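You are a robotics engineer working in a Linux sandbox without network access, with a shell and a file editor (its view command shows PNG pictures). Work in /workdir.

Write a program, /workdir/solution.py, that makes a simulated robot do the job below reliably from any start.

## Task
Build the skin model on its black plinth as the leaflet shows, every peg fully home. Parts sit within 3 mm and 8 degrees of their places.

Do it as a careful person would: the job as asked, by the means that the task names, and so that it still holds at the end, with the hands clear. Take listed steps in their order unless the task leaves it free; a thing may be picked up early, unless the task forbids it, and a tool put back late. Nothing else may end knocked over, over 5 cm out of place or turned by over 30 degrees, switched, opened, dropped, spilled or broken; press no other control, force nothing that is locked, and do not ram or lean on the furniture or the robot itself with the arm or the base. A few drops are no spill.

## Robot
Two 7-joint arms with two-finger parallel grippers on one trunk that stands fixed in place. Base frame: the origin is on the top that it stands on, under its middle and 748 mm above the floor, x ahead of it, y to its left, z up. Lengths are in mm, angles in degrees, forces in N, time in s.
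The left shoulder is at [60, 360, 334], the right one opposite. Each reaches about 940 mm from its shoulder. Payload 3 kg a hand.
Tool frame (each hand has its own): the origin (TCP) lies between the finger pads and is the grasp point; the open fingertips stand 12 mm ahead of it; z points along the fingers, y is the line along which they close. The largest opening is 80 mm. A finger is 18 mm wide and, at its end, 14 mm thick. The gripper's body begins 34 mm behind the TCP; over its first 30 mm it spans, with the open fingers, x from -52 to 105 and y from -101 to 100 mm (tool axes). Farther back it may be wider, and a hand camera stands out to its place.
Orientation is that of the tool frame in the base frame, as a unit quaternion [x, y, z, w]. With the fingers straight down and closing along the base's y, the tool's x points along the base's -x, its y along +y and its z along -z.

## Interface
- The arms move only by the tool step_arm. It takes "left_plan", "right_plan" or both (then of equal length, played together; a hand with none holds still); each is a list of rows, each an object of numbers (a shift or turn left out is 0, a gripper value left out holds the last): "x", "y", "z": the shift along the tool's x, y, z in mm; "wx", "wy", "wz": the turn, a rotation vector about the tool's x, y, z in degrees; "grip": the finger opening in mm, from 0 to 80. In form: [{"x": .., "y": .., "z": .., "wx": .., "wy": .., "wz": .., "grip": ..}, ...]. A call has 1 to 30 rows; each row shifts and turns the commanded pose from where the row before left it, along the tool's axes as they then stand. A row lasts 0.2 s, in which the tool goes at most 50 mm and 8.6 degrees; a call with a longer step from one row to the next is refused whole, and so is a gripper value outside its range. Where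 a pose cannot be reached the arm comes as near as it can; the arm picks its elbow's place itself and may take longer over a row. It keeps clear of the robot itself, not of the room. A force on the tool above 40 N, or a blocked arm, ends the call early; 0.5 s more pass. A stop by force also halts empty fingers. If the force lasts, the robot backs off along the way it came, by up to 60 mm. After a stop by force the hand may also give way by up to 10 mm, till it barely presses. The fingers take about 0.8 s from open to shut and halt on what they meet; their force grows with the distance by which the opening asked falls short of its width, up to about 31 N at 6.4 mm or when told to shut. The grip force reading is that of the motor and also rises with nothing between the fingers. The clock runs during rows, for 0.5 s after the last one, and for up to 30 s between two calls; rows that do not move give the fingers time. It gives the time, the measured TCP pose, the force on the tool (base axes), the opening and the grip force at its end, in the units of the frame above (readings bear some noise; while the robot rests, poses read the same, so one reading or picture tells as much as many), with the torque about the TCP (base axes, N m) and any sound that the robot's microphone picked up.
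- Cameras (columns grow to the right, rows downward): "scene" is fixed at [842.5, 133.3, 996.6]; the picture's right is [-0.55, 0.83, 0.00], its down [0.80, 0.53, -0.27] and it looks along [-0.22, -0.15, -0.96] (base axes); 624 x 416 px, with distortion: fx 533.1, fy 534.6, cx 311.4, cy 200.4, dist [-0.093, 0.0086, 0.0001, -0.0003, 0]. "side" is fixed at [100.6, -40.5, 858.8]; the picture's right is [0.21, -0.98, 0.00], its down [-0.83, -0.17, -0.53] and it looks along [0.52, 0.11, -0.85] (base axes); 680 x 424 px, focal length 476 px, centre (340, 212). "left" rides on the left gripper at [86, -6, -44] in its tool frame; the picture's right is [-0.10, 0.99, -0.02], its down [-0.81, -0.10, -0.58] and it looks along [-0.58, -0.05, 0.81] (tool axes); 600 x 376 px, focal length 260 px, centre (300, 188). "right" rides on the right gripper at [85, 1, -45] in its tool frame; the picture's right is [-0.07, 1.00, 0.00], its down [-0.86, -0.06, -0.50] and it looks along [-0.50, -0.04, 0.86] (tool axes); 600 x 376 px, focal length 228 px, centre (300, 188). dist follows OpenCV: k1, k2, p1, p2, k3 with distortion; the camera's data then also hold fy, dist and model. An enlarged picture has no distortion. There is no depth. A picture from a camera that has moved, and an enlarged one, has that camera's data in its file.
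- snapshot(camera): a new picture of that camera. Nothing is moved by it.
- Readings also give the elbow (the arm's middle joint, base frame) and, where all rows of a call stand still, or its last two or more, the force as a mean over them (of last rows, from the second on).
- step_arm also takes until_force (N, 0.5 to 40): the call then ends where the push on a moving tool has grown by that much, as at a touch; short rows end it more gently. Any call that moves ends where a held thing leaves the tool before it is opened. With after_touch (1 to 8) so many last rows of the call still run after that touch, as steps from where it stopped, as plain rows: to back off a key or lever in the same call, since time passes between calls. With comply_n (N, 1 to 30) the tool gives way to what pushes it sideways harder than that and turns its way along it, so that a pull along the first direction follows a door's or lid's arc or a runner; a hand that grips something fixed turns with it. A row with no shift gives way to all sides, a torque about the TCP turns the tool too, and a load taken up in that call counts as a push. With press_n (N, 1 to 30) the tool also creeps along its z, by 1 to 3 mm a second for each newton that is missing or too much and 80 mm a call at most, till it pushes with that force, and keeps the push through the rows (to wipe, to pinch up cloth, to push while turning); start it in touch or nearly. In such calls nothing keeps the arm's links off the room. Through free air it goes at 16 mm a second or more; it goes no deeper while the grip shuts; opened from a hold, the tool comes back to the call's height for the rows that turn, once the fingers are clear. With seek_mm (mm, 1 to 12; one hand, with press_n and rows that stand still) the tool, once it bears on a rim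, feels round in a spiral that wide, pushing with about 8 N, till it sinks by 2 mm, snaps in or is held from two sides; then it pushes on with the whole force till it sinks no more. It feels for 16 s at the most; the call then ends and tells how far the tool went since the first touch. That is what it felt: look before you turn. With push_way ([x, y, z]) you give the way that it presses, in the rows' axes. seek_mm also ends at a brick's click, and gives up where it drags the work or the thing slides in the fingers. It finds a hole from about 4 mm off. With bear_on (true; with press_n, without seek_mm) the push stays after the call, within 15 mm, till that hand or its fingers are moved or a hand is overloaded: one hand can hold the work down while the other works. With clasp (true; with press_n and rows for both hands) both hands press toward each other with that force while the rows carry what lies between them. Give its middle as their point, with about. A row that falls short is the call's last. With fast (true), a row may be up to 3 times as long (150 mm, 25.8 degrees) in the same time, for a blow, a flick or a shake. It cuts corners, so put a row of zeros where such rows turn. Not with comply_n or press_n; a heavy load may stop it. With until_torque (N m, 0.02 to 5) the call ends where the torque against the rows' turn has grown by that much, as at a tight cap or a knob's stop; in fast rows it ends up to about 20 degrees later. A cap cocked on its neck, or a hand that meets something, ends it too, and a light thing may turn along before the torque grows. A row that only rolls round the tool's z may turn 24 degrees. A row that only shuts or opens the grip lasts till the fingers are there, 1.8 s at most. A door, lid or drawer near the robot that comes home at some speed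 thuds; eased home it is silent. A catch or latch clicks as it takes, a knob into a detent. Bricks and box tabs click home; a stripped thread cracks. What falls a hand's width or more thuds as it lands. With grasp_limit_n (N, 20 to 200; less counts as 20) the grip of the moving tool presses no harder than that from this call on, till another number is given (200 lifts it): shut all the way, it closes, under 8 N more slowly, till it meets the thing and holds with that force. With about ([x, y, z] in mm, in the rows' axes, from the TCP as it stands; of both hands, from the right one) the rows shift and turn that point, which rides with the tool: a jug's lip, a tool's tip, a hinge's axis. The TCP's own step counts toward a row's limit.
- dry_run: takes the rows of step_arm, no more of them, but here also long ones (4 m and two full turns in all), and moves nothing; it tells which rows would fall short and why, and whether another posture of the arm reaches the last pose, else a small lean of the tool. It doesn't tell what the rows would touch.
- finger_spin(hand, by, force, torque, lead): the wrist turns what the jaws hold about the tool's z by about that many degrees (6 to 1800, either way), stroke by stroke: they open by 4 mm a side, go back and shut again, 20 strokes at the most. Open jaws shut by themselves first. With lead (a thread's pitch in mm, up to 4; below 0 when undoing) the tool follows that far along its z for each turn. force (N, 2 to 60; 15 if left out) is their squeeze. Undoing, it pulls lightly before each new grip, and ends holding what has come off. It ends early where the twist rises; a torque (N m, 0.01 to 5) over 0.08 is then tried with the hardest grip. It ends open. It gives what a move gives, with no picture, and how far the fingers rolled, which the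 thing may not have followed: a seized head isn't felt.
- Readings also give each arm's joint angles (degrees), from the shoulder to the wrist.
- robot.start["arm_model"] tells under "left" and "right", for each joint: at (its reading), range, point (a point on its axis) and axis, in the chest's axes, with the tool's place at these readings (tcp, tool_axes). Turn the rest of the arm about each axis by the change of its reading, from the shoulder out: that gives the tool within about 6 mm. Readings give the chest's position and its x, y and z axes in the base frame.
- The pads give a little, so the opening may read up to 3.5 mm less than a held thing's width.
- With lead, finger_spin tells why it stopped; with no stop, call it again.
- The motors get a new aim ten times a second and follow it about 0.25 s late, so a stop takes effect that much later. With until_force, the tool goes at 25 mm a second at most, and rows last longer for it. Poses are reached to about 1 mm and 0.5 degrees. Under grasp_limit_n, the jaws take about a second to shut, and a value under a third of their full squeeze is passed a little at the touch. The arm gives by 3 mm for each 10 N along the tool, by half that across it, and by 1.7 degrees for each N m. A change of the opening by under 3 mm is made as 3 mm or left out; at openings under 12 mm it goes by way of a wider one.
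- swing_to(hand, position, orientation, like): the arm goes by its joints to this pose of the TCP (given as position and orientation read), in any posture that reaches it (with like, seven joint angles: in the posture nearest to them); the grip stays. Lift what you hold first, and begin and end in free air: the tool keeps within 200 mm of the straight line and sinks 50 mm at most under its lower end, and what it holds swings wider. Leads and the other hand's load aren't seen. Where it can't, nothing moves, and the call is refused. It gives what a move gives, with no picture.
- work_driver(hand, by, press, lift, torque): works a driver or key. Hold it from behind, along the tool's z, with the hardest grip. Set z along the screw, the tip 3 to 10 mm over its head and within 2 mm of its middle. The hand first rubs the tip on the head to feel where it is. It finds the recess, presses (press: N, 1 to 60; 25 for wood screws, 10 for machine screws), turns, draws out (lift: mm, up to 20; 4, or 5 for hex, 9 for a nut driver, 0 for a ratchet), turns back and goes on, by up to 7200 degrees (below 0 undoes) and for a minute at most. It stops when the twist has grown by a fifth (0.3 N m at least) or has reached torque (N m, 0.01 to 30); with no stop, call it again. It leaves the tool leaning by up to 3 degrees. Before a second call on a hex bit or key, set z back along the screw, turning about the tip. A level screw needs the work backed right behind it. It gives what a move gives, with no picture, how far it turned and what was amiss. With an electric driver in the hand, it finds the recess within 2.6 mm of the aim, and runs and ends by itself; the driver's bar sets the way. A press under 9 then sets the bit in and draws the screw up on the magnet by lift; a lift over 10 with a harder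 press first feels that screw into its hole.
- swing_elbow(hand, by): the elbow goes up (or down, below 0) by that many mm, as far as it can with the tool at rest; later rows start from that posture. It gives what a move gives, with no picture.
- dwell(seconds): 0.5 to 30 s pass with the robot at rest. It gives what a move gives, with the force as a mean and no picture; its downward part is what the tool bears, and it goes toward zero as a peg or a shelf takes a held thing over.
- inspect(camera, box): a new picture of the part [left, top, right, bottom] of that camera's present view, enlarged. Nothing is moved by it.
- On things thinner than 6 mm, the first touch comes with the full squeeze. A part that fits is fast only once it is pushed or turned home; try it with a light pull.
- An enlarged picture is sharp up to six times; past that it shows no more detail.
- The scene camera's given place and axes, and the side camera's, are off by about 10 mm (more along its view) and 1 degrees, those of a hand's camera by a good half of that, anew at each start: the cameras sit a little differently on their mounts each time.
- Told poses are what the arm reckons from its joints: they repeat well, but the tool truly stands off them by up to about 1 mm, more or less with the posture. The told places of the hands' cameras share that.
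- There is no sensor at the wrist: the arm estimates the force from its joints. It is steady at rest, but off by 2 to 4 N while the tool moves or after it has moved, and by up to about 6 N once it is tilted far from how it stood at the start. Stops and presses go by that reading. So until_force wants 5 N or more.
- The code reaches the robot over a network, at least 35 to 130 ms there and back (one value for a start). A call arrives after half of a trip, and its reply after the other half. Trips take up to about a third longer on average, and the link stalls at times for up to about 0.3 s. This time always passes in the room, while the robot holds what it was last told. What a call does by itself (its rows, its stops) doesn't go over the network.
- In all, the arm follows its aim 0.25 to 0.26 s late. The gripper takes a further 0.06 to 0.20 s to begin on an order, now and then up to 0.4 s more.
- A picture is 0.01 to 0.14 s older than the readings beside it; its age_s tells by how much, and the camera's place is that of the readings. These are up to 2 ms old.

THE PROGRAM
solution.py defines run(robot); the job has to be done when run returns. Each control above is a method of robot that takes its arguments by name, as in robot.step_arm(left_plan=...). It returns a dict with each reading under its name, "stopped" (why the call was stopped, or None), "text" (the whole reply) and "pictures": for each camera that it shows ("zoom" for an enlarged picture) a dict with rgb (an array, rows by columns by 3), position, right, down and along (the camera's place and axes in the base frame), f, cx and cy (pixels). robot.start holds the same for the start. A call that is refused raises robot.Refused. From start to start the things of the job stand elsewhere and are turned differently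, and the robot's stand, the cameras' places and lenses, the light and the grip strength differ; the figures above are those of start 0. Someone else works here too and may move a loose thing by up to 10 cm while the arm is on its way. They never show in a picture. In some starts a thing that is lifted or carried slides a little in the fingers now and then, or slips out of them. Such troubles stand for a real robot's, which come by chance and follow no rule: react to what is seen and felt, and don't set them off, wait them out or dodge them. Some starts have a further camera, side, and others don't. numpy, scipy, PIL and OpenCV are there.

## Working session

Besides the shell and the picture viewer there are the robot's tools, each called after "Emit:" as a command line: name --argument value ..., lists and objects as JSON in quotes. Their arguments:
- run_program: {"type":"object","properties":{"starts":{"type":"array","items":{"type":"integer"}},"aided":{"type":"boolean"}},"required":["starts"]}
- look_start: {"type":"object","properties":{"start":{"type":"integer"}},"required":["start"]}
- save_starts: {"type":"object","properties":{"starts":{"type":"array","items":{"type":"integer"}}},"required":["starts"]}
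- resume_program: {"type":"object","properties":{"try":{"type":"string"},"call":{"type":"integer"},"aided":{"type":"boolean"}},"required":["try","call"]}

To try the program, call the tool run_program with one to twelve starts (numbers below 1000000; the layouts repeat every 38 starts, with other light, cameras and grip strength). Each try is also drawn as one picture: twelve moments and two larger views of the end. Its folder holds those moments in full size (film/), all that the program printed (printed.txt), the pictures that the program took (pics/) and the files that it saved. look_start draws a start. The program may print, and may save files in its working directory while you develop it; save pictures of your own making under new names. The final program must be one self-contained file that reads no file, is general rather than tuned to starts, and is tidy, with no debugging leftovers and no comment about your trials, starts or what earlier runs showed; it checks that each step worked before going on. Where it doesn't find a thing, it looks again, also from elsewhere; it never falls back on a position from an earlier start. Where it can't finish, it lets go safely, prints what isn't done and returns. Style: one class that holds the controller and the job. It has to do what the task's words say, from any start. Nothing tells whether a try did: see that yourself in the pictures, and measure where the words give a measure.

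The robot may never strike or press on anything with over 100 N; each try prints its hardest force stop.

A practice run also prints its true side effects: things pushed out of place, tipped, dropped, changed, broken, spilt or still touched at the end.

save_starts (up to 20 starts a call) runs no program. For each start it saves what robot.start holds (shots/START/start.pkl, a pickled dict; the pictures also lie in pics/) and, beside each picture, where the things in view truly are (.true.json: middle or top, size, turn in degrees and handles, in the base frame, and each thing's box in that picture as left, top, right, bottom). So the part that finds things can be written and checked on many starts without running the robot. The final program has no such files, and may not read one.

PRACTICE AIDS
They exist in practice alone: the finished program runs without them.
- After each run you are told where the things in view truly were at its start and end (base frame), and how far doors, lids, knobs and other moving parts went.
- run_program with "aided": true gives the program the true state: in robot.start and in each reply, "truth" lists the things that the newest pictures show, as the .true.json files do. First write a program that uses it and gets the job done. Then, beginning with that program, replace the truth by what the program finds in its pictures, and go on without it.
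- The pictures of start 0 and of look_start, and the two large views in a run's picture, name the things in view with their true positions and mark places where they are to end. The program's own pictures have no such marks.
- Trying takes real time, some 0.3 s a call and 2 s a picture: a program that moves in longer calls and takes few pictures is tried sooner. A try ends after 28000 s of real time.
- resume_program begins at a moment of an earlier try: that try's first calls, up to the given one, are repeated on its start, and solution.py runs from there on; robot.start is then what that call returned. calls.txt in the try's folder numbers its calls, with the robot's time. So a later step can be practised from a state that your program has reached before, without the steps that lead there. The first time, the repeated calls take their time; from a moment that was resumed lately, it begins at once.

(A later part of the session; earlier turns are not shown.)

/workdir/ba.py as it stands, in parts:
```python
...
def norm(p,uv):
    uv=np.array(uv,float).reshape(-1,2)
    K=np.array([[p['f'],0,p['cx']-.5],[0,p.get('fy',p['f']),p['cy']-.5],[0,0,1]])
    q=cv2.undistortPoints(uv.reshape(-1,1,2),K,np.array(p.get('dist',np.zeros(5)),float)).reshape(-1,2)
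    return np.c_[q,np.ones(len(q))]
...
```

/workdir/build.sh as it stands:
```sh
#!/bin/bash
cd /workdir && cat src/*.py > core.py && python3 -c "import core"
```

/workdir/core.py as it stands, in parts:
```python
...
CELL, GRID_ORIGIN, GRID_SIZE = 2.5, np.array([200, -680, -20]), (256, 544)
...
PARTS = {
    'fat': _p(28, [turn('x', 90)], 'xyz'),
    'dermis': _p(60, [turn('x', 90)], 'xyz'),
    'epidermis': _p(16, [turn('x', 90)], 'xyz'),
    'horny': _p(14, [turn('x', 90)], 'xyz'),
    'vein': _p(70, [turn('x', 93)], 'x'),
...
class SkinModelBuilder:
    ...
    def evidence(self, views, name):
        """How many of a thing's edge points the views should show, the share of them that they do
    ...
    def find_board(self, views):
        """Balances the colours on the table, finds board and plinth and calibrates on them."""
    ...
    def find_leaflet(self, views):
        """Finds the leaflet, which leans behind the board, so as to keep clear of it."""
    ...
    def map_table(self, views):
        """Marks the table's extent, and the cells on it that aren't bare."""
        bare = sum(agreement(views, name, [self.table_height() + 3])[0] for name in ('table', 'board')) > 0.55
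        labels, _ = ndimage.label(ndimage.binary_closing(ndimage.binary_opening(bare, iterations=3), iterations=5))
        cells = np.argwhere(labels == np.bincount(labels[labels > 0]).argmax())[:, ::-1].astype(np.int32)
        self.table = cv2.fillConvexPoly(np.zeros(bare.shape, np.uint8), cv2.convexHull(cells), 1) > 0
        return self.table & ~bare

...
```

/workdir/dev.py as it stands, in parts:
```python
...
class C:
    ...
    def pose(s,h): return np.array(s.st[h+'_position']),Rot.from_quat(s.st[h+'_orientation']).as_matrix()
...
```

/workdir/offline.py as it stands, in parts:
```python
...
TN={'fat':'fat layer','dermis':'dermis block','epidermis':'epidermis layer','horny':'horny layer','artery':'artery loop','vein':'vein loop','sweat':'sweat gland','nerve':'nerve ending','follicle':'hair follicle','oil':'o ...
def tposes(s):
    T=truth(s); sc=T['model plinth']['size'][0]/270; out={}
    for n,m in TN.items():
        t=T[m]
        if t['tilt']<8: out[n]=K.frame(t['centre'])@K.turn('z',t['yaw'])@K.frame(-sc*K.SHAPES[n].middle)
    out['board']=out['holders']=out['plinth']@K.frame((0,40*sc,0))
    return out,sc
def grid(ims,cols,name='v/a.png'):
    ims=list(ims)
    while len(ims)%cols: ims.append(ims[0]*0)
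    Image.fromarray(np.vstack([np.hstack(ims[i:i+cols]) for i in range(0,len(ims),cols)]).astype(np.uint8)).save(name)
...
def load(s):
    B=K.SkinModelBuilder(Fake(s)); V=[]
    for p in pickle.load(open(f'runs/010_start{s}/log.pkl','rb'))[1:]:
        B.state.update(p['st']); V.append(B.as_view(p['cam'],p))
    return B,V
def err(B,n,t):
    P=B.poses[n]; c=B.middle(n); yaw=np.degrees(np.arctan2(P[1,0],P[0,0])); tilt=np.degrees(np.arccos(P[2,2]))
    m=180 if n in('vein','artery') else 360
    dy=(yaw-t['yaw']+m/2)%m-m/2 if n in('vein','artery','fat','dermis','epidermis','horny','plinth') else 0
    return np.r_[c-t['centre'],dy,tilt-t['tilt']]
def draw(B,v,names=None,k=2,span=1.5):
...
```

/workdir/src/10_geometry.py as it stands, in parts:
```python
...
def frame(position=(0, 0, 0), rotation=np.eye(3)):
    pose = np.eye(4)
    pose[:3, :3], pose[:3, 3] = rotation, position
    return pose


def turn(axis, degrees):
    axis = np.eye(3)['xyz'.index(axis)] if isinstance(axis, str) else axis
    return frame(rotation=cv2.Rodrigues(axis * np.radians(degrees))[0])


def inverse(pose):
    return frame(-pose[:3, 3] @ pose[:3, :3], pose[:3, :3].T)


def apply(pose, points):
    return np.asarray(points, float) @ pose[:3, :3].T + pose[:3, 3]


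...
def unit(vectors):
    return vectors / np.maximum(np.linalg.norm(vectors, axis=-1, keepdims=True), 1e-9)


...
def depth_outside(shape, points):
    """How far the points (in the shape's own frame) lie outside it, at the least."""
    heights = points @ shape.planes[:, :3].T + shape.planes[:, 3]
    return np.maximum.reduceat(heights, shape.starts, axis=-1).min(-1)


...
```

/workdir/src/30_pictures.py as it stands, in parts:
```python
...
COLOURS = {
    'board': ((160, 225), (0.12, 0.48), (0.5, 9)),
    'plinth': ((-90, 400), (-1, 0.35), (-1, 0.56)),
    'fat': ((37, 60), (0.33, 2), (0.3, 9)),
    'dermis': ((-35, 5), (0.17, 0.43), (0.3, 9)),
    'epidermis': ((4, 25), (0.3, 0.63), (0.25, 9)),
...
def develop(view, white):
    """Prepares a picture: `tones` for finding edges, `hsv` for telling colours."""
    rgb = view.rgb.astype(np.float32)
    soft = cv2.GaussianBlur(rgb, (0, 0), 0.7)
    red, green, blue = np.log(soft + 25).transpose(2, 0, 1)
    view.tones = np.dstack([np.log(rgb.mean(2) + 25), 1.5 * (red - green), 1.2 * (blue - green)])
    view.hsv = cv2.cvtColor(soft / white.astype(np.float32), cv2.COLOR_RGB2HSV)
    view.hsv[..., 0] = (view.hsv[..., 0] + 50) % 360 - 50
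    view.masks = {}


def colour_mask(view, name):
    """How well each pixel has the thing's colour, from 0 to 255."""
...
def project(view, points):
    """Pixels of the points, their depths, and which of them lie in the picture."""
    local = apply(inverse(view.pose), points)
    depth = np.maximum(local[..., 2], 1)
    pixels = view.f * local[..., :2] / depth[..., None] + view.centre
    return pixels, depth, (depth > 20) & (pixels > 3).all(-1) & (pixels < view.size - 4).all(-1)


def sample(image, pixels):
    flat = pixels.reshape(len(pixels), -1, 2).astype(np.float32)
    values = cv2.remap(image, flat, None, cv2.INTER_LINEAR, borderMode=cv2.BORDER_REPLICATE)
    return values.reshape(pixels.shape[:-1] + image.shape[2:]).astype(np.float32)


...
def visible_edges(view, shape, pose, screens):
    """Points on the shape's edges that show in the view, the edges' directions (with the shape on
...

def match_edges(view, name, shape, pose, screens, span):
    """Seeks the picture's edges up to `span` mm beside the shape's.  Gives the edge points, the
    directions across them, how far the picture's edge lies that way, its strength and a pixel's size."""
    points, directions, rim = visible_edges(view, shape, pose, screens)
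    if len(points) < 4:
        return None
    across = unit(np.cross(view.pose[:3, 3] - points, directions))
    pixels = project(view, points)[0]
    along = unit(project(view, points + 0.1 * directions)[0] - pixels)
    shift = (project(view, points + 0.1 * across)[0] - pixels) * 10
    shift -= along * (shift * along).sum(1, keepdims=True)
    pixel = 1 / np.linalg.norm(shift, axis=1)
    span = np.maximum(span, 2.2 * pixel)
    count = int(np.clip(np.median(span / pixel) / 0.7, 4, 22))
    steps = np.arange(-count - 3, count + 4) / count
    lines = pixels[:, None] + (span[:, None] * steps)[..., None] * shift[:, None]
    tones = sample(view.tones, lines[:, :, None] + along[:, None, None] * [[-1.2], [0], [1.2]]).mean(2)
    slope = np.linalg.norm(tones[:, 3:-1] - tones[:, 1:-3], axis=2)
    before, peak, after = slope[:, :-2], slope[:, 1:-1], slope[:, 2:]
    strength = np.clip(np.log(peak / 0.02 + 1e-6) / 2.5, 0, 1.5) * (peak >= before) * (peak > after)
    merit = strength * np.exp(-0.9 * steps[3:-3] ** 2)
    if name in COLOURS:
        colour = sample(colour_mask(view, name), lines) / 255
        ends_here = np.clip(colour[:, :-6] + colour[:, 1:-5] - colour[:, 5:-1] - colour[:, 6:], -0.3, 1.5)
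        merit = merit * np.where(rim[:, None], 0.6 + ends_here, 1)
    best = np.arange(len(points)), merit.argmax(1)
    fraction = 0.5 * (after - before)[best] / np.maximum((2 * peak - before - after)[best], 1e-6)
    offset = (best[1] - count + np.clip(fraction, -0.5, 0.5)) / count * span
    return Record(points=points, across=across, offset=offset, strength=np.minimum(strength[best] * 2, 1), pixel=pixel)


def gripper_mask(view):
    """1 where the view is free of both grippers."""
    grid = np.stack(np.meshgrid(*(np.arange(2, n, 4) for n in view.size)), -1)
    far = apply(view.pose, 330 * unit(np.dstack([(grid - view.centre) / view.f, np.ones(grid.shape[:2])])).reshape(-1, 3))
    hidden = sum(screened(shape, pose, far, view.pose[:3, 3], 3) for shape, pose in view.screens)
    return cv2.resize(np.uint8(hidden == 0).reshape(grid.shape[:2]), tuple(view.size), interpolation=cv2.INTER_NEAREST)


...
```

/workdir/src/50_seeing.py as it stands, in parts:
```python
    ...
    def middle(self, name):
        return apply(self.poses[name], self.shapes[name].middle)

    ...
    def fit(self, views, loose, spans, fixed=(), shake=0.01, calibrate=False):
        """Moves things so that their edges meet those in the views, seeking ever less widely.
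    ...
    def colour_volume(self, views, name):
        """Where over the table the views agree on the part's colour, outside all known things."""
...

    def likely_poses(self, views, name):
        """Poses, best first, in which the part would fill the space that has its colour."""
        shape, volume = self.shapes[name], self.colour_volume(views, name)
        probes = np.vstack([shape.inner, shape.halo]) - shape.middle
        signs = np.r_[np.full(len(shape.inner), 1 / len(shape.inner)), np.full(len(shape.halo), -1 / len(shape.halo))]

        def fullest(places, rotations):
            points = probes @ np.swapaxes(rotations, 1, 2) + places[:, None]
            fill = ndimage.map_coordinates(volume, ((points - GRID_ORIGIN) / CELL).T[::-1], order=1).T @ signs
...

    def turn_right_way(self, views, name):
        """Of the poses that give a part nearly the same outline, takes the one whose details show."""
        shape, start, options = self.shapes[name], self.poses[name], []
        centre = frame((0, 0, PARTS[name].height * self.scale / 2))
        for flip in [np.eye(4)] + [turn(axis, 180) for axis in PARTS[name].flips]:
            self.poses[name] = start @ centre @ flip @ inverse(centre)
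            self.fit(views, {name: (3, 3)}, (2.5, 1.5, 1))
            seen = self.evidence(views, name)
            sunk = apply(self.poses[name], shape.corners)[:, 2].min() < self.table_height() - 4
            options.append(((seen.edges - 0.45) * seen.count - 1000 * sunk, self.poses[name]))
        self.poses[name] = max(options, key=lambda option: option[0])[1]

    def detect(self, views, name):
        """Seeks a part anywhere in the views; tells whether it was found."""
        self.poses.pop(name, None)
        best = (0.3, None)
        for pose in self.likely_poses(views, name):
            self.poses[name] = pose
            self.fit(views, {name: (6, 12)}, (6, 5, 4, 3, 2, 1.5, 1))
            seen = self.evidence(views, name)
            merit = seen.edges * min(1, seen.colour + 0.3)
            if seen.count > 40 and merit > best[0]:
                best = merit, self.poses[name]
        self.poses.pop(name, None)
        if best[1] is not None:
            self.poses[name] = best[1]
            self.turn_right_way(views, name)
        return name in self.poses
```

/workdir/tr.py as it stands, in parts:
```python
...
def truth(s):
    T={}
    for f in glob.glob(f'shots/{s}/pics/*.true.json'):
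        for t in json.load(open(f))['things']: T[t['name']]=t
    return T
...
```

```bash
cd /workdir && cat dev.py offline.py t.py tr.py solution.py mont.py
```

```text
import numpy as np, time, os, pickle, sys, cv2
from scipy.spatial.transform import Rotation as Rot
def down(yaw,pitch=0,roll=0):
    return Rot.from_euler('z',yaw,degrees=True).as_matrix()@np.diag([-1.,1,-1])@Rot.from_euler('y',pitch,degrees=True).as_matrix()@Rot.from_euler('x',roll,degrees=True).as_matrix()
class C:
    def __init__(s,r):
        s.r=r; s.st=dict(r.start); s.log=[]; s.T={}; s.verbose=False
        s.upd(r.start); s.cam={}
        for h in ('left','right'):
            p=r.start['pictures'].get(h) or r.snapshot(camera=h)['pictures'][h]
            t,R=s.pose(h); s.cam[h]=(R.T@(p['position']-t),R.T@np.array([p['right'],p['down'],p['along']]).T)
    def upd(s,r):
        s.st.update(r)
        for t in r.get('truth',[]) or []: s.T[t['name']]=t
    def pose(s,h): return np.array(s.st[h+'_position']),Rot.from_quat(s.st[h+'_orientation']).as_matrix()
    def go(s,h,p,R=None,grip=None,v=40,w=8,**k):
        p0,R0=s.pose(h); p=np.array(p,float)
        if R is None: R=R0
        rv=Rot.from_matrix(R0.T@R).as_rotvec()
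        n=max(1,int(np.ceil(max(np.linalg.norm(p-p0)/v,np.degrees(np.linalg.norm(rv))/w))))
        rows=[]
        for i in range(n):
            Ri=R0@Rot.from_rotvec(rv*i/n).as_matrix()
            d=Ri.T@(p-p0)/n; ww=np.degrees(rv)/n
            rows.append(dict(zip(('x','y','z','wx','wy','wz'),map(float,[*d,*ww]))))
            if grip is not None: rows[-1]['grip']=grip
        for i in range(0,n,30):
            r=s.r.step_arm(**{h+'_plan':rows[i:i+30]},**k); s.upd(r)
            if r['stopped']: break
        p1,R1=s.pose(h)
        if s.verbose or r['stopped'] or np.linalg.norm(p1-p)>3: print(h,n,'at',p1,'err',np.round(p1-p,2),np.round(np.degrees(Rot.from_matrix(R.T@R1).as_rotvec()),2),r['stopped'],'t',r['time'],r[h+'_ft_force'],r[h+'_torque'])
        return r
    def rows(s,h,rows,**k):
        r=s.r.step_arm(**{h+'_plan':rows},**k); s.upd(r); return r
    def grip(s,h,g,**k):
        r=s.rows(h,[{'grip':g}],**k); return r[h+'_finger_gap']
    def shot(s,cam,box=None,tag=''):
        r=s.r.snapshot(camera=cam) if box is None else s.r.inspect(camera=cam,box=[int(b) for b in box])
        for t in r.get('truth',[]) or []: s.T[t['name']]=t
        p=dict(r['pictures'][cam if box is None else 'zoom']); p['cam']=cam; p['tag']=tag; p['box']=box
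        p['st']={k:v for k,v in s.st.items() if k.startswith(('left_','right_','chest'))}; p['truth']=dict(s.T)
        s.log.append(p); return p
    def campose(s,h):
        t,R=s.pose(h); ct,cR=s.cam[h]; return t+R@ct,R@cR
    def zoom(s,cam,P,half,tag=''):
        p=s.r.start['pictures'][cam] if cam in s.r.start['pictures'] else [l for l in s.log if l['cam']==cam and l['box'] is None][0]
        t,R=s.campose(cam) if cam in s.cam else (p['position'],np.array([p['right'],p['down'],p['along']]).T)
        q=R.T@(np.array(P)-t); u=p['f']*q[0]/q[2]+p['cx']; v=p['f']*q[1]/q[2]+p['cy']
        H,W=p['rgb'].shape[:2]; hh=min(max(p['f']*half/q[2],H/12),H/2); hw=hh*W/H
        u=np.clip(u,hw,W-hw); v=np.clip(v,hh,H-hh)
        return s.shot(cam,[u-hw,v-hh,u+hw,v+hh],tag)
    def lookpose(s,h,P,dist,yaw,pitch=0,roll=0):
        R=down(yaw,pitch,roll); ct,cR=s.cam[h]
        return np.array(P)-dist*(R@cR[:,2])-R@ct,R
    def look(s,h,P,dist,yaw,pitch=0,roll=0):
        p,R=s.lookpose(h,P,dist,yaw,pitch,roll); return s.go(h,p,R)
    def save(s): pickle.dump(s.log,open('log.pkl','wb'))
def fk(m,q):
    R=np.eye(3); t=np.zeros(3); A=[];P=[]
    for a,p,d in zip(np.array(m['axis']),np.array(m['point']),np.radians(np.array(q)-m['at'])):
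        A.append(R@a); P.append(R@p+t); Q=Rot.from_rotvec(a*d).as_matrix(); t=t+R@(p-Q@p); R=R@Q
    o=np.array([0,0,334.])
    return R@m['tcp']+t+o,R@np.array(m['tool_axes']).T,np.array(A),np.array(P)+o
def yawgo(c,h,p,yaw,pitch=0,**k):
    p0,R0=c.pose(h); y0=np.degrees(np.arctan2(-R0[0,1],R0[1,1])); d=(yaw-y0+180)%360-180
    q7=c.st[h+'_joint angles'][6]; sg=1 if h=='left' else -1; sh=np.array([60,360*sg])
    az=np.degrees(np.arctan2(*(np.array(p[:2])-sh)[::-1])-np.arctan2(*(p0[:2]-sh)[::-1]))
    d=min((d,d-360,d+360),key=lambda d:abs(q7+sg*(d-az)+45))
    if abs(d)>150: c.go(h,(p0+p)/2,down(y0+d/2))
    return c.go(h,p,down(yaw,pitch),**k)
def fine(c,h,p,R):
    for i in range(6):
        e=p-c.pose(h)[0]; w=np.degrees(Rot.from_matrix(c.pose(h)[1].T@R).as_rotvec())
        if np.linalg.norm(e[:2])<.4 and abs(w).max()<.25: break
        c.rows(h,[dict(zip(('x','y','z','wx','wy','wz'),map(float,[*(R.T@e*.6),*(w*.6)])))])
    return i,np.round(e,1)
import pickle,cv2,numpy as np,time
from PIL import Image
import core as K
from tr import truth
np.set_printoptions(precision=2,suppress=True,linewidth=200)
TN={'fat':'fat layer','dermis':'dermis block','epidermis':'epidermis layer','horny':'horny layer','artery':'artery loop','vein':'vein loop','sweat':'sweat gland','nerve':'nerve ending','follicle':'hair follicle','oil':'oil gland','hair':'hair shaft','plinth':'model plinth'}
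def tposes(s):
    T=truth(s); sc=T['model plinth']['size'][0]/270; out={}
    for n,m in TN.items():
        t=T[m]
        if t['tilt']<8: out[n]=K.frame(t['centre'])@K.turn('z',t['yaw'])@K.frame(-sc*K.SHAPES[n].middle)
    out['board']=out['holders']=out['plinth']@K.frame((0,40*sc,0))
    return out,sc
def grid(ims,cols,name='v/a.png'):
    ims=list(ims)
    while len(ims)%cols: ims.append(ims[0]*0)
    Image.fromarray(np.vstack([np.hstack(ims[i:i+cols]) for i in range(0,len(ims),cols)]).astype(np.uint8)).save(name)
class Fake:
    def __init__(s,n): s.start=pickle.load(open(f'shots/{n}/start.pkl','rb'))
def load(s):
    B=K.SkinModelBuilder(Fake(s)); V=[]
    for p in pickle.load(open(f'runs/010_start{s}/log.pkl','rb'))[1:]:
        B.state.update(p['st']); V.append(B.as_view(p['cam'],p))
    return B,V
def err(B,n,t):
    P=B.poses[n]; c=B.middle(n); yaw=np.degrees(np.arctan2(P[1,0],P[0,0])); tilt=np.degrees(np.arccos(P[2,2]))
    m=180 if n in('vein','artery') else 360
    dy=(yaw-t['yaw']+m/2)%m-m/2 if n in('vein','artery','fat','dermis','epidermis','horny','plinth') else 0
    return np.r_[c-t['centre'],dy,tilt-t['tilt']]
def draw(B,v,names=None,k=2,span=1.5):
    im=cv2.resize(v.rgb,None,fx=k,fy=k,interpolation=cv2.INTER_CUBIC)
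    for n in names or B.poses:
        m=B.edges_of(v,n,span)
        if m is None: continue
        ok=m.strength*np.exp(-(m.offset/np.hypot(.6,.7*m.pixel))**4)>.5
        for q,o in zip(K.project(v,m.points)[0],ok): cv2.circle(im,tuple(((q+.5)*k-.5).round().astype(int)),1,(0,255,0) if o else (255,0,255),-1)
    return im
from offline import *
import sys
for s in map(int,sys.argv[1:]):
    t=time.time(); B,V=load(s); T=truth(s); B.find_board(V); t1=time.time(); B.find_leaflet(V); B.map_table(V); t2=time.time()
    lf=B.poses['leaflet']; print(s,'scale %.4f/%.4f'%(B.scale,T['skin model board']['size'][0]/660),'plinth',err(B,'plinth',T['model plinth']),'leaf',K.apply(lf,(-96,0,0)).round(),np.degrees(np.arctan2(lf[1,0],lf[0,0])).round(),T.get('skin model leaflet',{}).get('centre'),[round(B.evidence(V,n).edges,2) for n in ('board','holders','plinth')],'t',round(t1-t),round(t2-t1))
    for n in K.PARTS:
        t=time.time()
        if B.detect(V,n):
            e=B.evidence(V,n); print('   %-10s'%n,err(B,n,T[TN[n]]).round(1),e.count,round(e.edges,2),round(e.colour,2),round(time.time()-t,1))
        else: print('   MISSED',n)
    grid([draw(B,V[i],k=1.5) for i in (0,4)],2)
import json,glob,pickle
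def truth(s):
    T={}
    for f in glob.glob(f'shots/{s}/pics/*.true.json'):
        for t in json.load(open(f))['things']: T[t['name']]=t
    return T
NAMES=['skin model board','model plinth','fat layer','dermis block','epidermis layer','horny layer','artery loop','vein loop','sweat gland','nerve ending','hair follicle','oil gland','hair shaft']
if __name__=='__main__':
    for n in NAMES:
        print(n)
        for s in range(20):
            t=truth(s).get(n)
            print('  ',s,*( [int(v) for v in t['centre']],[int(v) for v in t['size']],int(t['yaw']),t['tilt'],[int(v) for v in t['foot_top_z']]) if t else [None], end=';' if s%2==0 else '\n')
    print(set(k for s in range(20) for k in truth(s))-set(NAMES))
import sys; sys.path.insert(0,'/workdir')
from dev import *
import core as K
SURVEY=[((430,380,320),0,18),((570,400,300),10,28),((520,570,320),-90,8),((710,380,320),-150,8),((720,130,320),-170,10),((540,150,340),-90,25),((400,130,320),0,10),((520,60,320),45,5)]
def run(robot):
    c=C(robot); ch=K.frame(robot.start['chest position'],np.array(robot.start['chest axes']).T)
    arm={h:K.read_arm(robot.start['arm_model'][h],ch) for h in K.HANDS}
    def swing(h,T):
        sg=K.SIDE[h]; az=np.degrees(np.arctan2(T[1,3]-360*sg,T[0,3]-60))
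        q,m=K.reach(arm[h],[T]*3,[[-sg*az,15,0,110,0,55,a] for a in (-150,-45,60)]); q=q[np.argmax(m)]
        try: c.upd(robot.swing_to(hand=h,position=T[:3,3].tolist(),orientation=Rot.from_matrix(T[:3,:3]).as_quat().tolist(),like=q.tolist()))
        except robot.Refused as e: print(e)
        if m.max()<8 or abs(q-c.st[h+'_joint angles']).max()>4: print(h,T[:3,3].round(),q.round(),m.round(),c.st[h+'_joint angles'])
    park=lambda h: swing(h,K.frame((400,540*K.SIDE[h],330))@K.fingers_down(0))
    park('right'); park('left')
    c.zoom('scene',[230,0,125],190,tag='leaflet')
    for h in K.HANDS:
        sg=K.SIDE[h]
        for e,y,p in SURVEY:
            swing(h,K.frame(np.array(e)*[1,sg,1])@K.fingers_down(y*sg,p)@K.frame(-c.cam[h][0])); c.shot(h,tag='survey')
        park(h)
    c.save()
import sys
from PIL import Image
def mont(files,out,cols=2,scale=1.0):
    ims=[Image.open(f).convert('RGB') for f in files]
    ims=[i.resize((int(i.width*scale),int(i.height*scale)),Image.LANCZOS) for i in ims]
    w=max(i.width for i in ims);h=max(i.height for i in ims)
    rows=(len(ims)+cols-1)//cols
    M=Image.new('RGB',(w*cols,h*rows))
    for k,i in enumerate(ims): M.paste(i,((k%cols)*w,(k//cols)*h))
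    M.save(out)
if __name__=='__main__':
    mont(sys.argv[4:],sys.argv[1],int(sys.argv[2]),float(sys.argv[3]))
```

```bash
cd /workdir && ./build.sh && python3 t.py 12
```

```text
12 scale 0.9547/0.9576 plinth [-0.12 -0.14 -1.3  -0.1   0.27] leaf [ 231. -101.  -10.] -4.0 [227.0, -97.0, 124.0] [np.float64(0.83), np.float64(0.65), np.float64(0.64)] t 1 1
   fat        [ -18.5  -12.3   -8.1 -179.8  172.9] 1606 0.55 0.77 2.6
   dermis     [ 20.2  -4.4  -7.   -0.  179.5] 2188 0.61 0.77 2.7
   epidermis  [-0.8 19.8 -1.   0.1  0.7] 1975 0.51 0.75 2.0
   horny      [-0.1  0.5 -1.5  0.1  4.5] 1421 0.75 0.94 1.6
   MISSED vein
   MISSED artery
   sweat      [0.  0.1 0.4 0.  0.3] 1669 0.71 0.94 2.2
   follicle   [-0.1  0.   0.2  0.   1.4] 1203 0.6 0.95 1.4
   oil        [-0.6 -0.4 -1.   0.   8.6] 1248 0.64 0.88 1.3
   nerve      [-319.5 -786.6  -35.8    0.    48.2] 318 0.35 0.92 2.2
   hair       [-167.   -26.6    7.8    0.    91.9] 327 0.69 0.95 2.0
```

View /workdir/v/a.png

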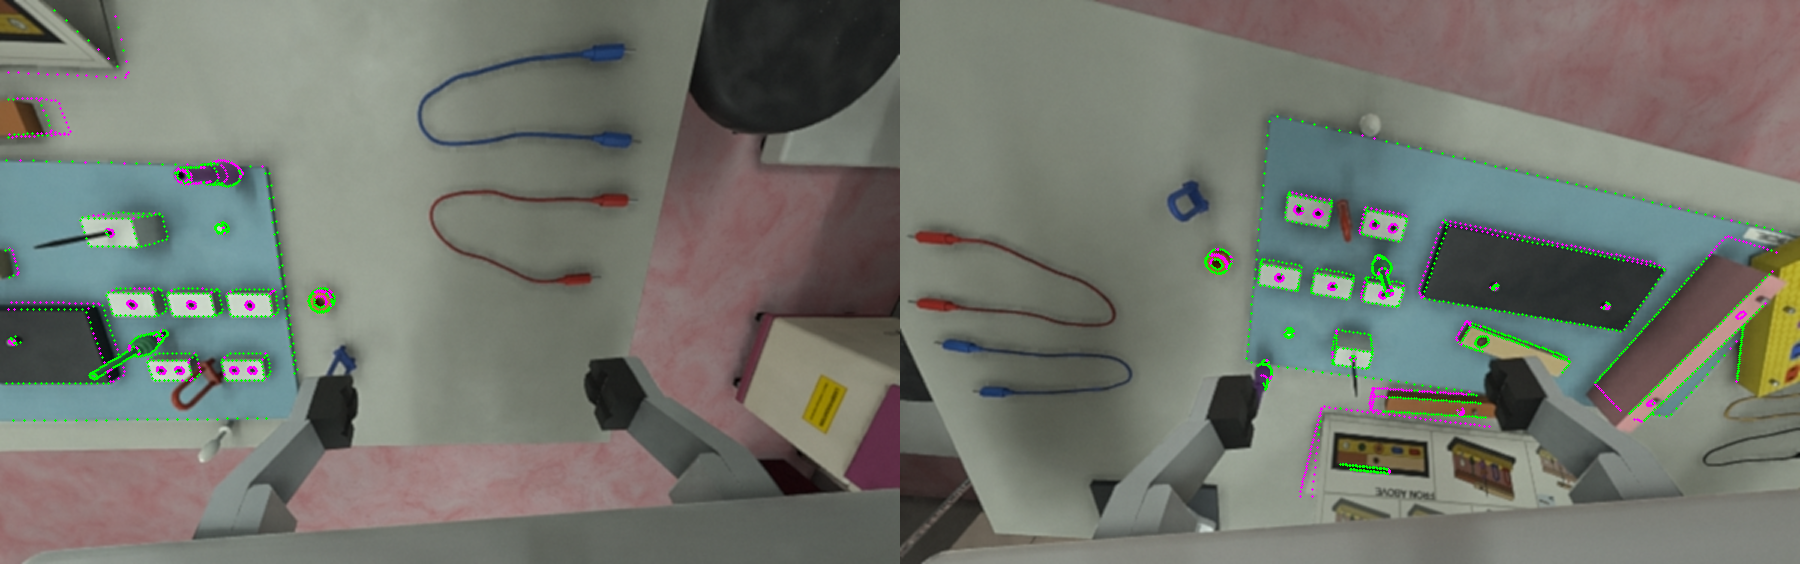

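```bash
cd /workdir && python3 - <<'E'
import re
p='src/30_pictures.py'; s=open(p).read()
s=s.replace('''    red, green, blue = np.log(soft + 25).transpose(2, 0, 1)
    view.tones = np.dstack([np.log(rgb.mean(2) + 25), 1.5 * (red - green), 1.2 * (blue - green)])
''','''    red, green, blue = soft.transpose(2, 0, 1)
    view.tones = np.dstack([rgb.mean(2) + 25, 1.5 * (red - green), 1.2 * (blue - green)])
''')
a=s.index('def match_edges'); b=s.index('def gripper_mask')
s=s[:a]+'''def match_edges(view, name, shape, pose, screens, span):
    """Seeks the picture's edges up to `span` mm beside the shape's; a wide search goes by colour alone.
    Gives the edge points, the directions across them, how far the picture's edge lies that way,
    its strength and the size of a pixel there."""
    points, directions, rim = visible_edges(view, shape, pose, screens)
    if len(points) < 4:
        return None
    across = unit(np.cross(view.pose[:3, 3] - points, directions))
    pixels = project(view, points)[0]
    along = unit(project(view, points + 0.1 * directions)[0] - pixels)
    shift = (project(view, points + 0.1 * across)[0] - pixels) * 10
    shift -= along * (shift * along).sum(1, keepdims=True)
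    pixel = 1 / np.linalg.norm(shift, axis=1)
    spans = np.maximum(span, 2.2 * pixel)
    count = int(np.clip(np.median(spans / pixel) / 0.7, 4, 22))
    steps = np.arange(-count - 3, count + 4) / count
    lines = pixels[:, None] + (spans[:, None] * steps)[..., None] * shift[:, None]
    colour = sample(colour_mask(view, name), lines) / 255 if name in COLOURS else np.zeros(lines.shape[:2])
    match = Record(points=points, across=across, pixel=pixel)
    if span > 5 and name in COLOURS:
        run = np.cumsum(colour - 0.4, axis=1)
        run -= np.minimum.accumulate(run, axis=1)
        match.offset, match.strength = steps[run.argmax(1)] * spans, rim * np.clip(run.max(1), 0.3, 1)
        return match
    tones = sample(view.tones, lines[:, :, None] + along[:, None, None] * [[-1.2], [0], [1.2]]).mean(2)
    slope = np.linalg.norm(tones[:, 3:-1] - tones[:, 1:-3], axis=2)
    before, peak, after = slope[:, :-2], slope[:, 1:-1], slope[:, 2:]
    strength = np.clip(np.log(50 * peak / tones[:, 3:-3, 0] + 1e-6) / 2.5, 0, 1.5) * (peak >= before) * (peak > after)
    colour_ends = np.clip(colour[:, :-6] + colour[:, 1:-5] - colour[:, 5:-1] - colour[:, 6:], -0.3, 1.5)
    merit = strength * np.exp(-0.9 * steps[3:-3] ** 2) * (0.6 + colour_ends * rim[:, None])
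    best = np.arange(len(points)), merit.argmax(1)
    fraction = 0.5 * (after - before)[best] / np.maximum((2 * peak - before - after)[best], 1e-6)
    match.offset = (best[1] - count + np.clip(fraction, -0.5, 0.5)) / count * spans
    match.strength = np.minimum(strength[best] * 2, 1)
    return match


'''+s[b:]
open(p,'w').write(s)
E
cat > t2.py <<'E'
from offline import *
import sys
for s in (3,4,6,7,10,11,12,16):
    B,V=load(s); T=truth(s); B.find_board(V); B.find_leaflet(V); B.map_table(V)
    tp,sc=tposes(s)
    print(s,'scale %.4f/%.4f'%(B.scale,T['skin model board']['size'][0]/660),'plinth',err(B,'plinth',T['model plinth']),[(B.poses[n]-tp[n])[:3,3] for n in ('board','holders')],[round(float(B.evidence(V,n).edges),2) for n in ('board','holders','plinth')],T['model plinth']['foot_top_z'],T['skin model board']['foot_top_z'],B.poses['board'][2,3].round(1))
    pickle.dump((B,V),open(f'/tmp/b{s}.pkl','wb'))
E
./build.sh && python3 t2.py; ls -la /tmp/b3.pkl
```

```text
3 scale 0.9823/0.9833 plinth [-0.03  0.32 -0.61 -0.47  0.11] [array([ 0.02,  0.67, -0.16]), array([0.02, 1.18, 0.05])] [0.72, 0.79, 0.7] [2.0, 28.0] [-6.0, 38.0] 2.0
4 scale 0.9605/0.9621 plinth [-0.33 -0.36 -1.22  0.29  0.15] [array([-0.37, -0.36, -0.95]), array([-0.28, -0.01, -0.45])] [0.81, 0.88, 0.7] [3.0, 28.0] [-5.0, 38.0] 2.5
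6 scale 0.9466/0.9500 plinth [-0.45 -1.13 -2.17  0.04  0.11] [array([-0.27, -0.97, -2.17]), array([-0.7 , -0.53, -1.58])] [0.75, 0.81, 0.7] [2.0, 27.0] [-5.0, 36.0] 0.5
7 scale 0.9757/0.9773 plinth [ 0.56  0.41 -1.57  0.42  0.09] [array([ 0.66,  0.36, -1.58]), array([ 0.6 ,  0.61, -0.98])] [0.75, 0.89, 0.72] [6.0, 31.0] [-2.0, 41.0] 4.7
10 scale 0.9222/0.9258 plinth [-0.4   0.08 -0.93 -0.07  0.04] [array([-0.37,  0.19, -0.75]), array([-0.68,  0.74, -0.3 ])] [0.78, 0.84, 0.74] [-1.0, 23.0] [-8.0, 33.0] -1.8
11 scale 0.9280/0.9303 plinth [-0.47 -0.71 -0.39 -0.45  0.04] [array([-0.22,  0.32, -0.71]), array([-0.68,  0.21,  0.33])] [0.76, 0.83, 0.69] [6.0, 30.0] [-2.0, 39.0] 5.2
12 scale 0.9546/0.9576 plinth [-0.22 -0.15 -0.6  -0.09  0.27] [array([-0.13,  0.08, -0.08]), array([-0.36,  0.7 ,  0.51])] [0.82, 0.78, 0.7] [-1.0, 24.0] [-9.0, 33.0] -1.6
16 scale 0.9959/0.9985 plinth [-0.23  0.47 -0.59  0.42  0.09] [array([-0.34,  0.37, -0.34]), array([-0.4 ,  0.48,  0.22])] [0.7, 0.87, 0.7] [0.0, 26.0] [-8.0, 36.0] -0.3
-rw-r--r-- 1 agent agent 116671631 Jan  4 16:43 /tmp/b3.pkl
```

```bash
cd /workdir && rm /tmp/b*.pkl && python3 - <<'E'
p='src/50_seeing.py'; s=open(p).read()
a=s.index('    def likely_poses'); b=s.index('    def turn_right_way')
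s=s[:a]+'''    def likely_poses(self, volume, name, rest):
        """Poses like `rest`, best first, in which the part would fill the space that has its colour."""
        shape = self.shapes[name]
        probes = np.vstack([shape.inner, shape.halo]) - shape.middle
        signs = np.r_[np.full(len(shape.inner), 1 / len(shape.inner)), np.full(len(shape.halo), -1 / len(shape.halo))]

        def climb(guess, shift, lean, spin, count):
            steps = self.rng.normal(size=(count, 6)) * np.r_[shift, shift, shift / 2, np.radians([lean, lean, spin])]
            steps[0] = 0
            places, rotations = guess[1] + steps[:, :3], Rotation.from_rotvec(steps[:, 3:]).as_matrix() @ guess[2]
            points = probes @ np.swapaxes(rotations, 1, 2) + places[:, None]
            fill = ndimage.map_coordinates(volume, ((points - GRID_ORIGIN) / CELL).T[::-1], order=1).T @ signs
            return fill.max(), places[fill.argmax()], rotations[fill.argmax()]

        extent = np.ptp(apply(rest, shape.corners), axis=0) / CELL
        mass = ndimage.uniform_filter(volume ** 2, np.r_[extent[2], [extent[:2].max() / 2 + 2] * 2].astype(int), mode='constant')
        heap = ndimage.gaussian_filter(mass.max(0), extent[:2].max() / 5)
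        peaks = np.argwhere((heap == ndimage.maximum_filter(heap, 9)) & (heap > max(0.02 * heap.max(), 1e-4)))
        guesses = []
        for y, x in sorted(peaks, key=lambda cell: -heap[tuple(cell)])[:10]:
            level = np.average(np.arange(len(volume)), weights=mass[:, y, x] ** 2 + 1e-12)
            place = np.array([x, y, level]) * CELL + GRID_ORIGIN
            starts = [climb((0, place, (turn('z', yaw) @ rest)[:3, :3]), extent[:2].max() / 6 + 2, 3, 8, 60)
                      for yaw in range(0, 360, 20)]
            for guess in sorted(starts, key=lambda g: -g[0])[:3]:
                for size in (6, 5, 4, 3, 2, 1.5, 1):
                    guess = climb(guess, size, *[min(size * 70 / shape.radius, 10)] * 2, 80)
                guesses.append(guess)
        poses = []
        for fill, place, rotation in sorted(guesses, key=lambda g: -g[0]):
            pose = frame(place, rotation) @ frame(-shape.middle)
            corners = apply(pose, shape.corners)
            if fill > 0.4 * max(g[0] for g in guesses) and all(
                    depth_outside(shape, apply(inverse(other), corners)).max() > 3 + shape.radius / 8 for other in poses):
                poses.append(pose)
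        return poses[:8]

'''+s[b:]
a=s.index('    def detect')
s=s[:a]+'''    def detect(self, views, name):
        """Seeks a part anywhere in the views, standing or else lying; tells whether it was found."""
        volume, best = self.colour_volume(views, name), (0.3, None)
        widest = max(6, self.shapes[name].radius / 7)
        for rest in PARTS[name].rests:
            for pose in self.likely_poses(volume, name, rest):
                self.poses[name] = pose
                self.fit(views, {name: (15, 15)}, (widest, widest, 6, 6, 3, 2, 1.5, 1))
                seen = self.evidence(views, name)
                merit = seen.edges * min(1, seen.colour + 0.3)
                if DEBUG: print('      ', name, rest[2,2].round(), apply(pose, self.shapes[name].middle).round(), self.middle(name).round(), self.poses[name][2,2].round(2), seen.count, seen.edges.round(2), seen.colour.round(2))
                if seen.count > 40 and merit > best[0]:
                    best = merit, self.poses[name]
        self.poses.pop(name, None)
        if best[1] is not None:
            self.poses[name] = best[1]
            self.turn_right_way(views, name)
        return name in self.poses
DEBUG=0
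'''
open(p,'w').write(s)
E
cat > t.py <<'E'
from offline import *
import sys,os
K.DEBUG=int(os.environ.get('D',0))
for s in map(int,sys.argv[1:]):
    B,V=load(s); T=truth(s); B.find_board(V); B.find_leaflet(V); B.map_table(V); z=err(B,'plinth',T['model plinth'])*[1,1,1,0,0]
    print(s)
    for n in K.PARTS:
        t=time.time()
        if B.detect(V,n):
            e=B.evidence(V,n); d=err(B,n,T[TN[n]])-z; print('   %-10s'%n,d.round(1),e.count,round(e.edges,2),round(e.colour,2),round(time.time()-t,1),'<<<<<' if abs(d[:3]).max()>2.5 or abs(d[3:]).max()>5 else '')
        else: print('   MISSED',n,T[TN[n]]['centre'])
    grid([draw(B,V[i],k=1.5) for i in (0,4)],2)
E
./build.sh && (python3 t.py 12 >/tmp/a & python3 t.py 7 > /tmp/b; wait; cat /tmp/a /tmp/b)
```

```text
12
   fat        [ 0.2  0.4  0.9  0.4 -0.4] 2514 0.7 0.82 4.4 
   dermis     [-0.2  0.2  1.2 -0.   0.2] 2226 0.91 0.91 12.6 
   epidermis  [-0.7 -0.5  0.   0.   0.9] 1947 0.82 0.88 3.7 
   horny      [-1.7  1.2  3.4 -0.  32. ] 1487 0.46 0.95 3.3 <<<<<
   vein       [-0.2 -0.5 -1.1  2.4  0.1] 2775 0.61 0.65 18.0 
   artery     [-0.4  0.2 -0.4  0.2  0.1] 3794 0.6 0.61 11.8 
   sweat      [0.1 0.3 1.  0.  0.2] 1661 0.79 0.94 5.8 
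   follicle   [0.2 0.1 0.9 0.  0.4] 1209 0.73 0.95 5.0 
   oil        [-0.4  0.1  0.5  0.  51.7] 1174 0.56 0.89 4.6 <<<<<
   nerve      [-322.1 -758.4  -11.3    0.   129. ] 283 0.33 0.89 7.4 <<<<<
   hair       [-289.4  238.   -25.2    0.    82.9] 239 0.66 0.76 3.5 <<<<<
7
   fat        [-0.8  0.   1.4  0.2  0.3] 3299 0.78 0.72 5.8 
   dermis     [-0.6  0.4  1.2 -0.2  0. ] 2675 0.91 0.9 10.7 
   epidermis  [ 0.  -0.3  0.3  0.3  0.4] 2120 0.86 0.93 3.0 
   horny      [-0.6 -0.7 -0.6 -0.1  0.3] 1604 0.76 0.92 3.6 
   vein       [ 0.2 -1.2  1.4 -0.   0.1] 3518 0.68 0.96 12.0 
   artery     [ 0.1 -0.8  1.1  0.3  0.2] 3410 0.71 0.9 7.5 
   sweat      [-0.5 -0.3  1.6  0.   0.3] 1536 0.81 0.93 5.6 
   follicle   [-0.1 -0.7  1.3  0.   0.2] 1650 0.74 0.98 3.9 
   oil        [-0.3 -0.8  1.   0.   0.7] 1241 0.81 0.89 3.1 
   nerve      [ 0.2 -0.1  1.3  0.   0.2] 1226 0.77 0.92 8.4 
   hair       [-151.4 -112.6    5.7    0.    90.4] 98 0.75 0.85 6.2 <<<<<
```

```bash
cd /workdir && cat > t2.py <<'E'
from offline import *
import sys
ims=[]
for s,n in ((12,'hair'),(7,'hair'),(12,'nerve'),(3,'hair')):
    B,V=load(s); T=truth(s); B.find_board(V)
    c=np.array(T[TN[n]]['centre']); row=[];row2=[]
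    for v in V:
        q,d,ok=K.project(v,c[None])
        if ok[0] and len(row)<10:
            cut=lambda im: cv2.resize(cv2.getRectSubPix(im,(60,60),tuple(map(float,q[0]))),None,fx=3,fy=3,interpolation=cv2.INTER_NEAREST)
            row.append(cut(v.rgb)); row2.append(cut(np.dstack([K.colour_mask(v,n)]*3))); print(K.sample(v.hsv,q)[0],end=' ')
    print()
    row+= [row[0]*0]*(10-len(row)); row2+=[row[0]*0]*(10-len(row2)); ims+=row+row2
grid(ims,10)
E
python3 t2.py
```

```text
[200.1    0.07   0.61] [188.33   0.07   0.45] [208.45   0.19   1.06] [211.48   0.12   0.96] [207.04   0.13   0.79] [206.86   0.09   0.78] [203.12   0.07   0.71] [213.22   0.09   0.75] [233.14   0.11   0.4 ] [216.12   0.17   0.57] 
[84.04  0.04  0.37] [160.46   0.06   0.44] [24.76  0.18  0.27] [16.7   0.12  0.3 ] [186.12   0.05   0.53] [237.39   0.03   0.76] [240.95   0.02   0.54] [247.12   0.04   0.49] [238.97   0.07   1.21] [28.7   0.08  0.42] 
[211.09   0.09   0.96] [208.66   0.05   0.99] [200.77   0.06   0.94] [209.6    0.03   1.  ] [228.65   0.04   1.25] [205.41   0.08   0.94] [200.92   0.1    0.84] [213.49   0.06   0.99] [235.74   0.05   0.93] [240.31   0.04   0.92] 
[209.73   0.06   0.45] [215.5    0.07   0.77] [216.8    0.1    0.71] [207.92   0.13   0.58] [227.34   0.05   0.4 ] [223.73   0.05   0.59] [255.76   0.03   0.33] [215.78   0.06   0.74] [261.76   0.05   0.3 ] 
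```

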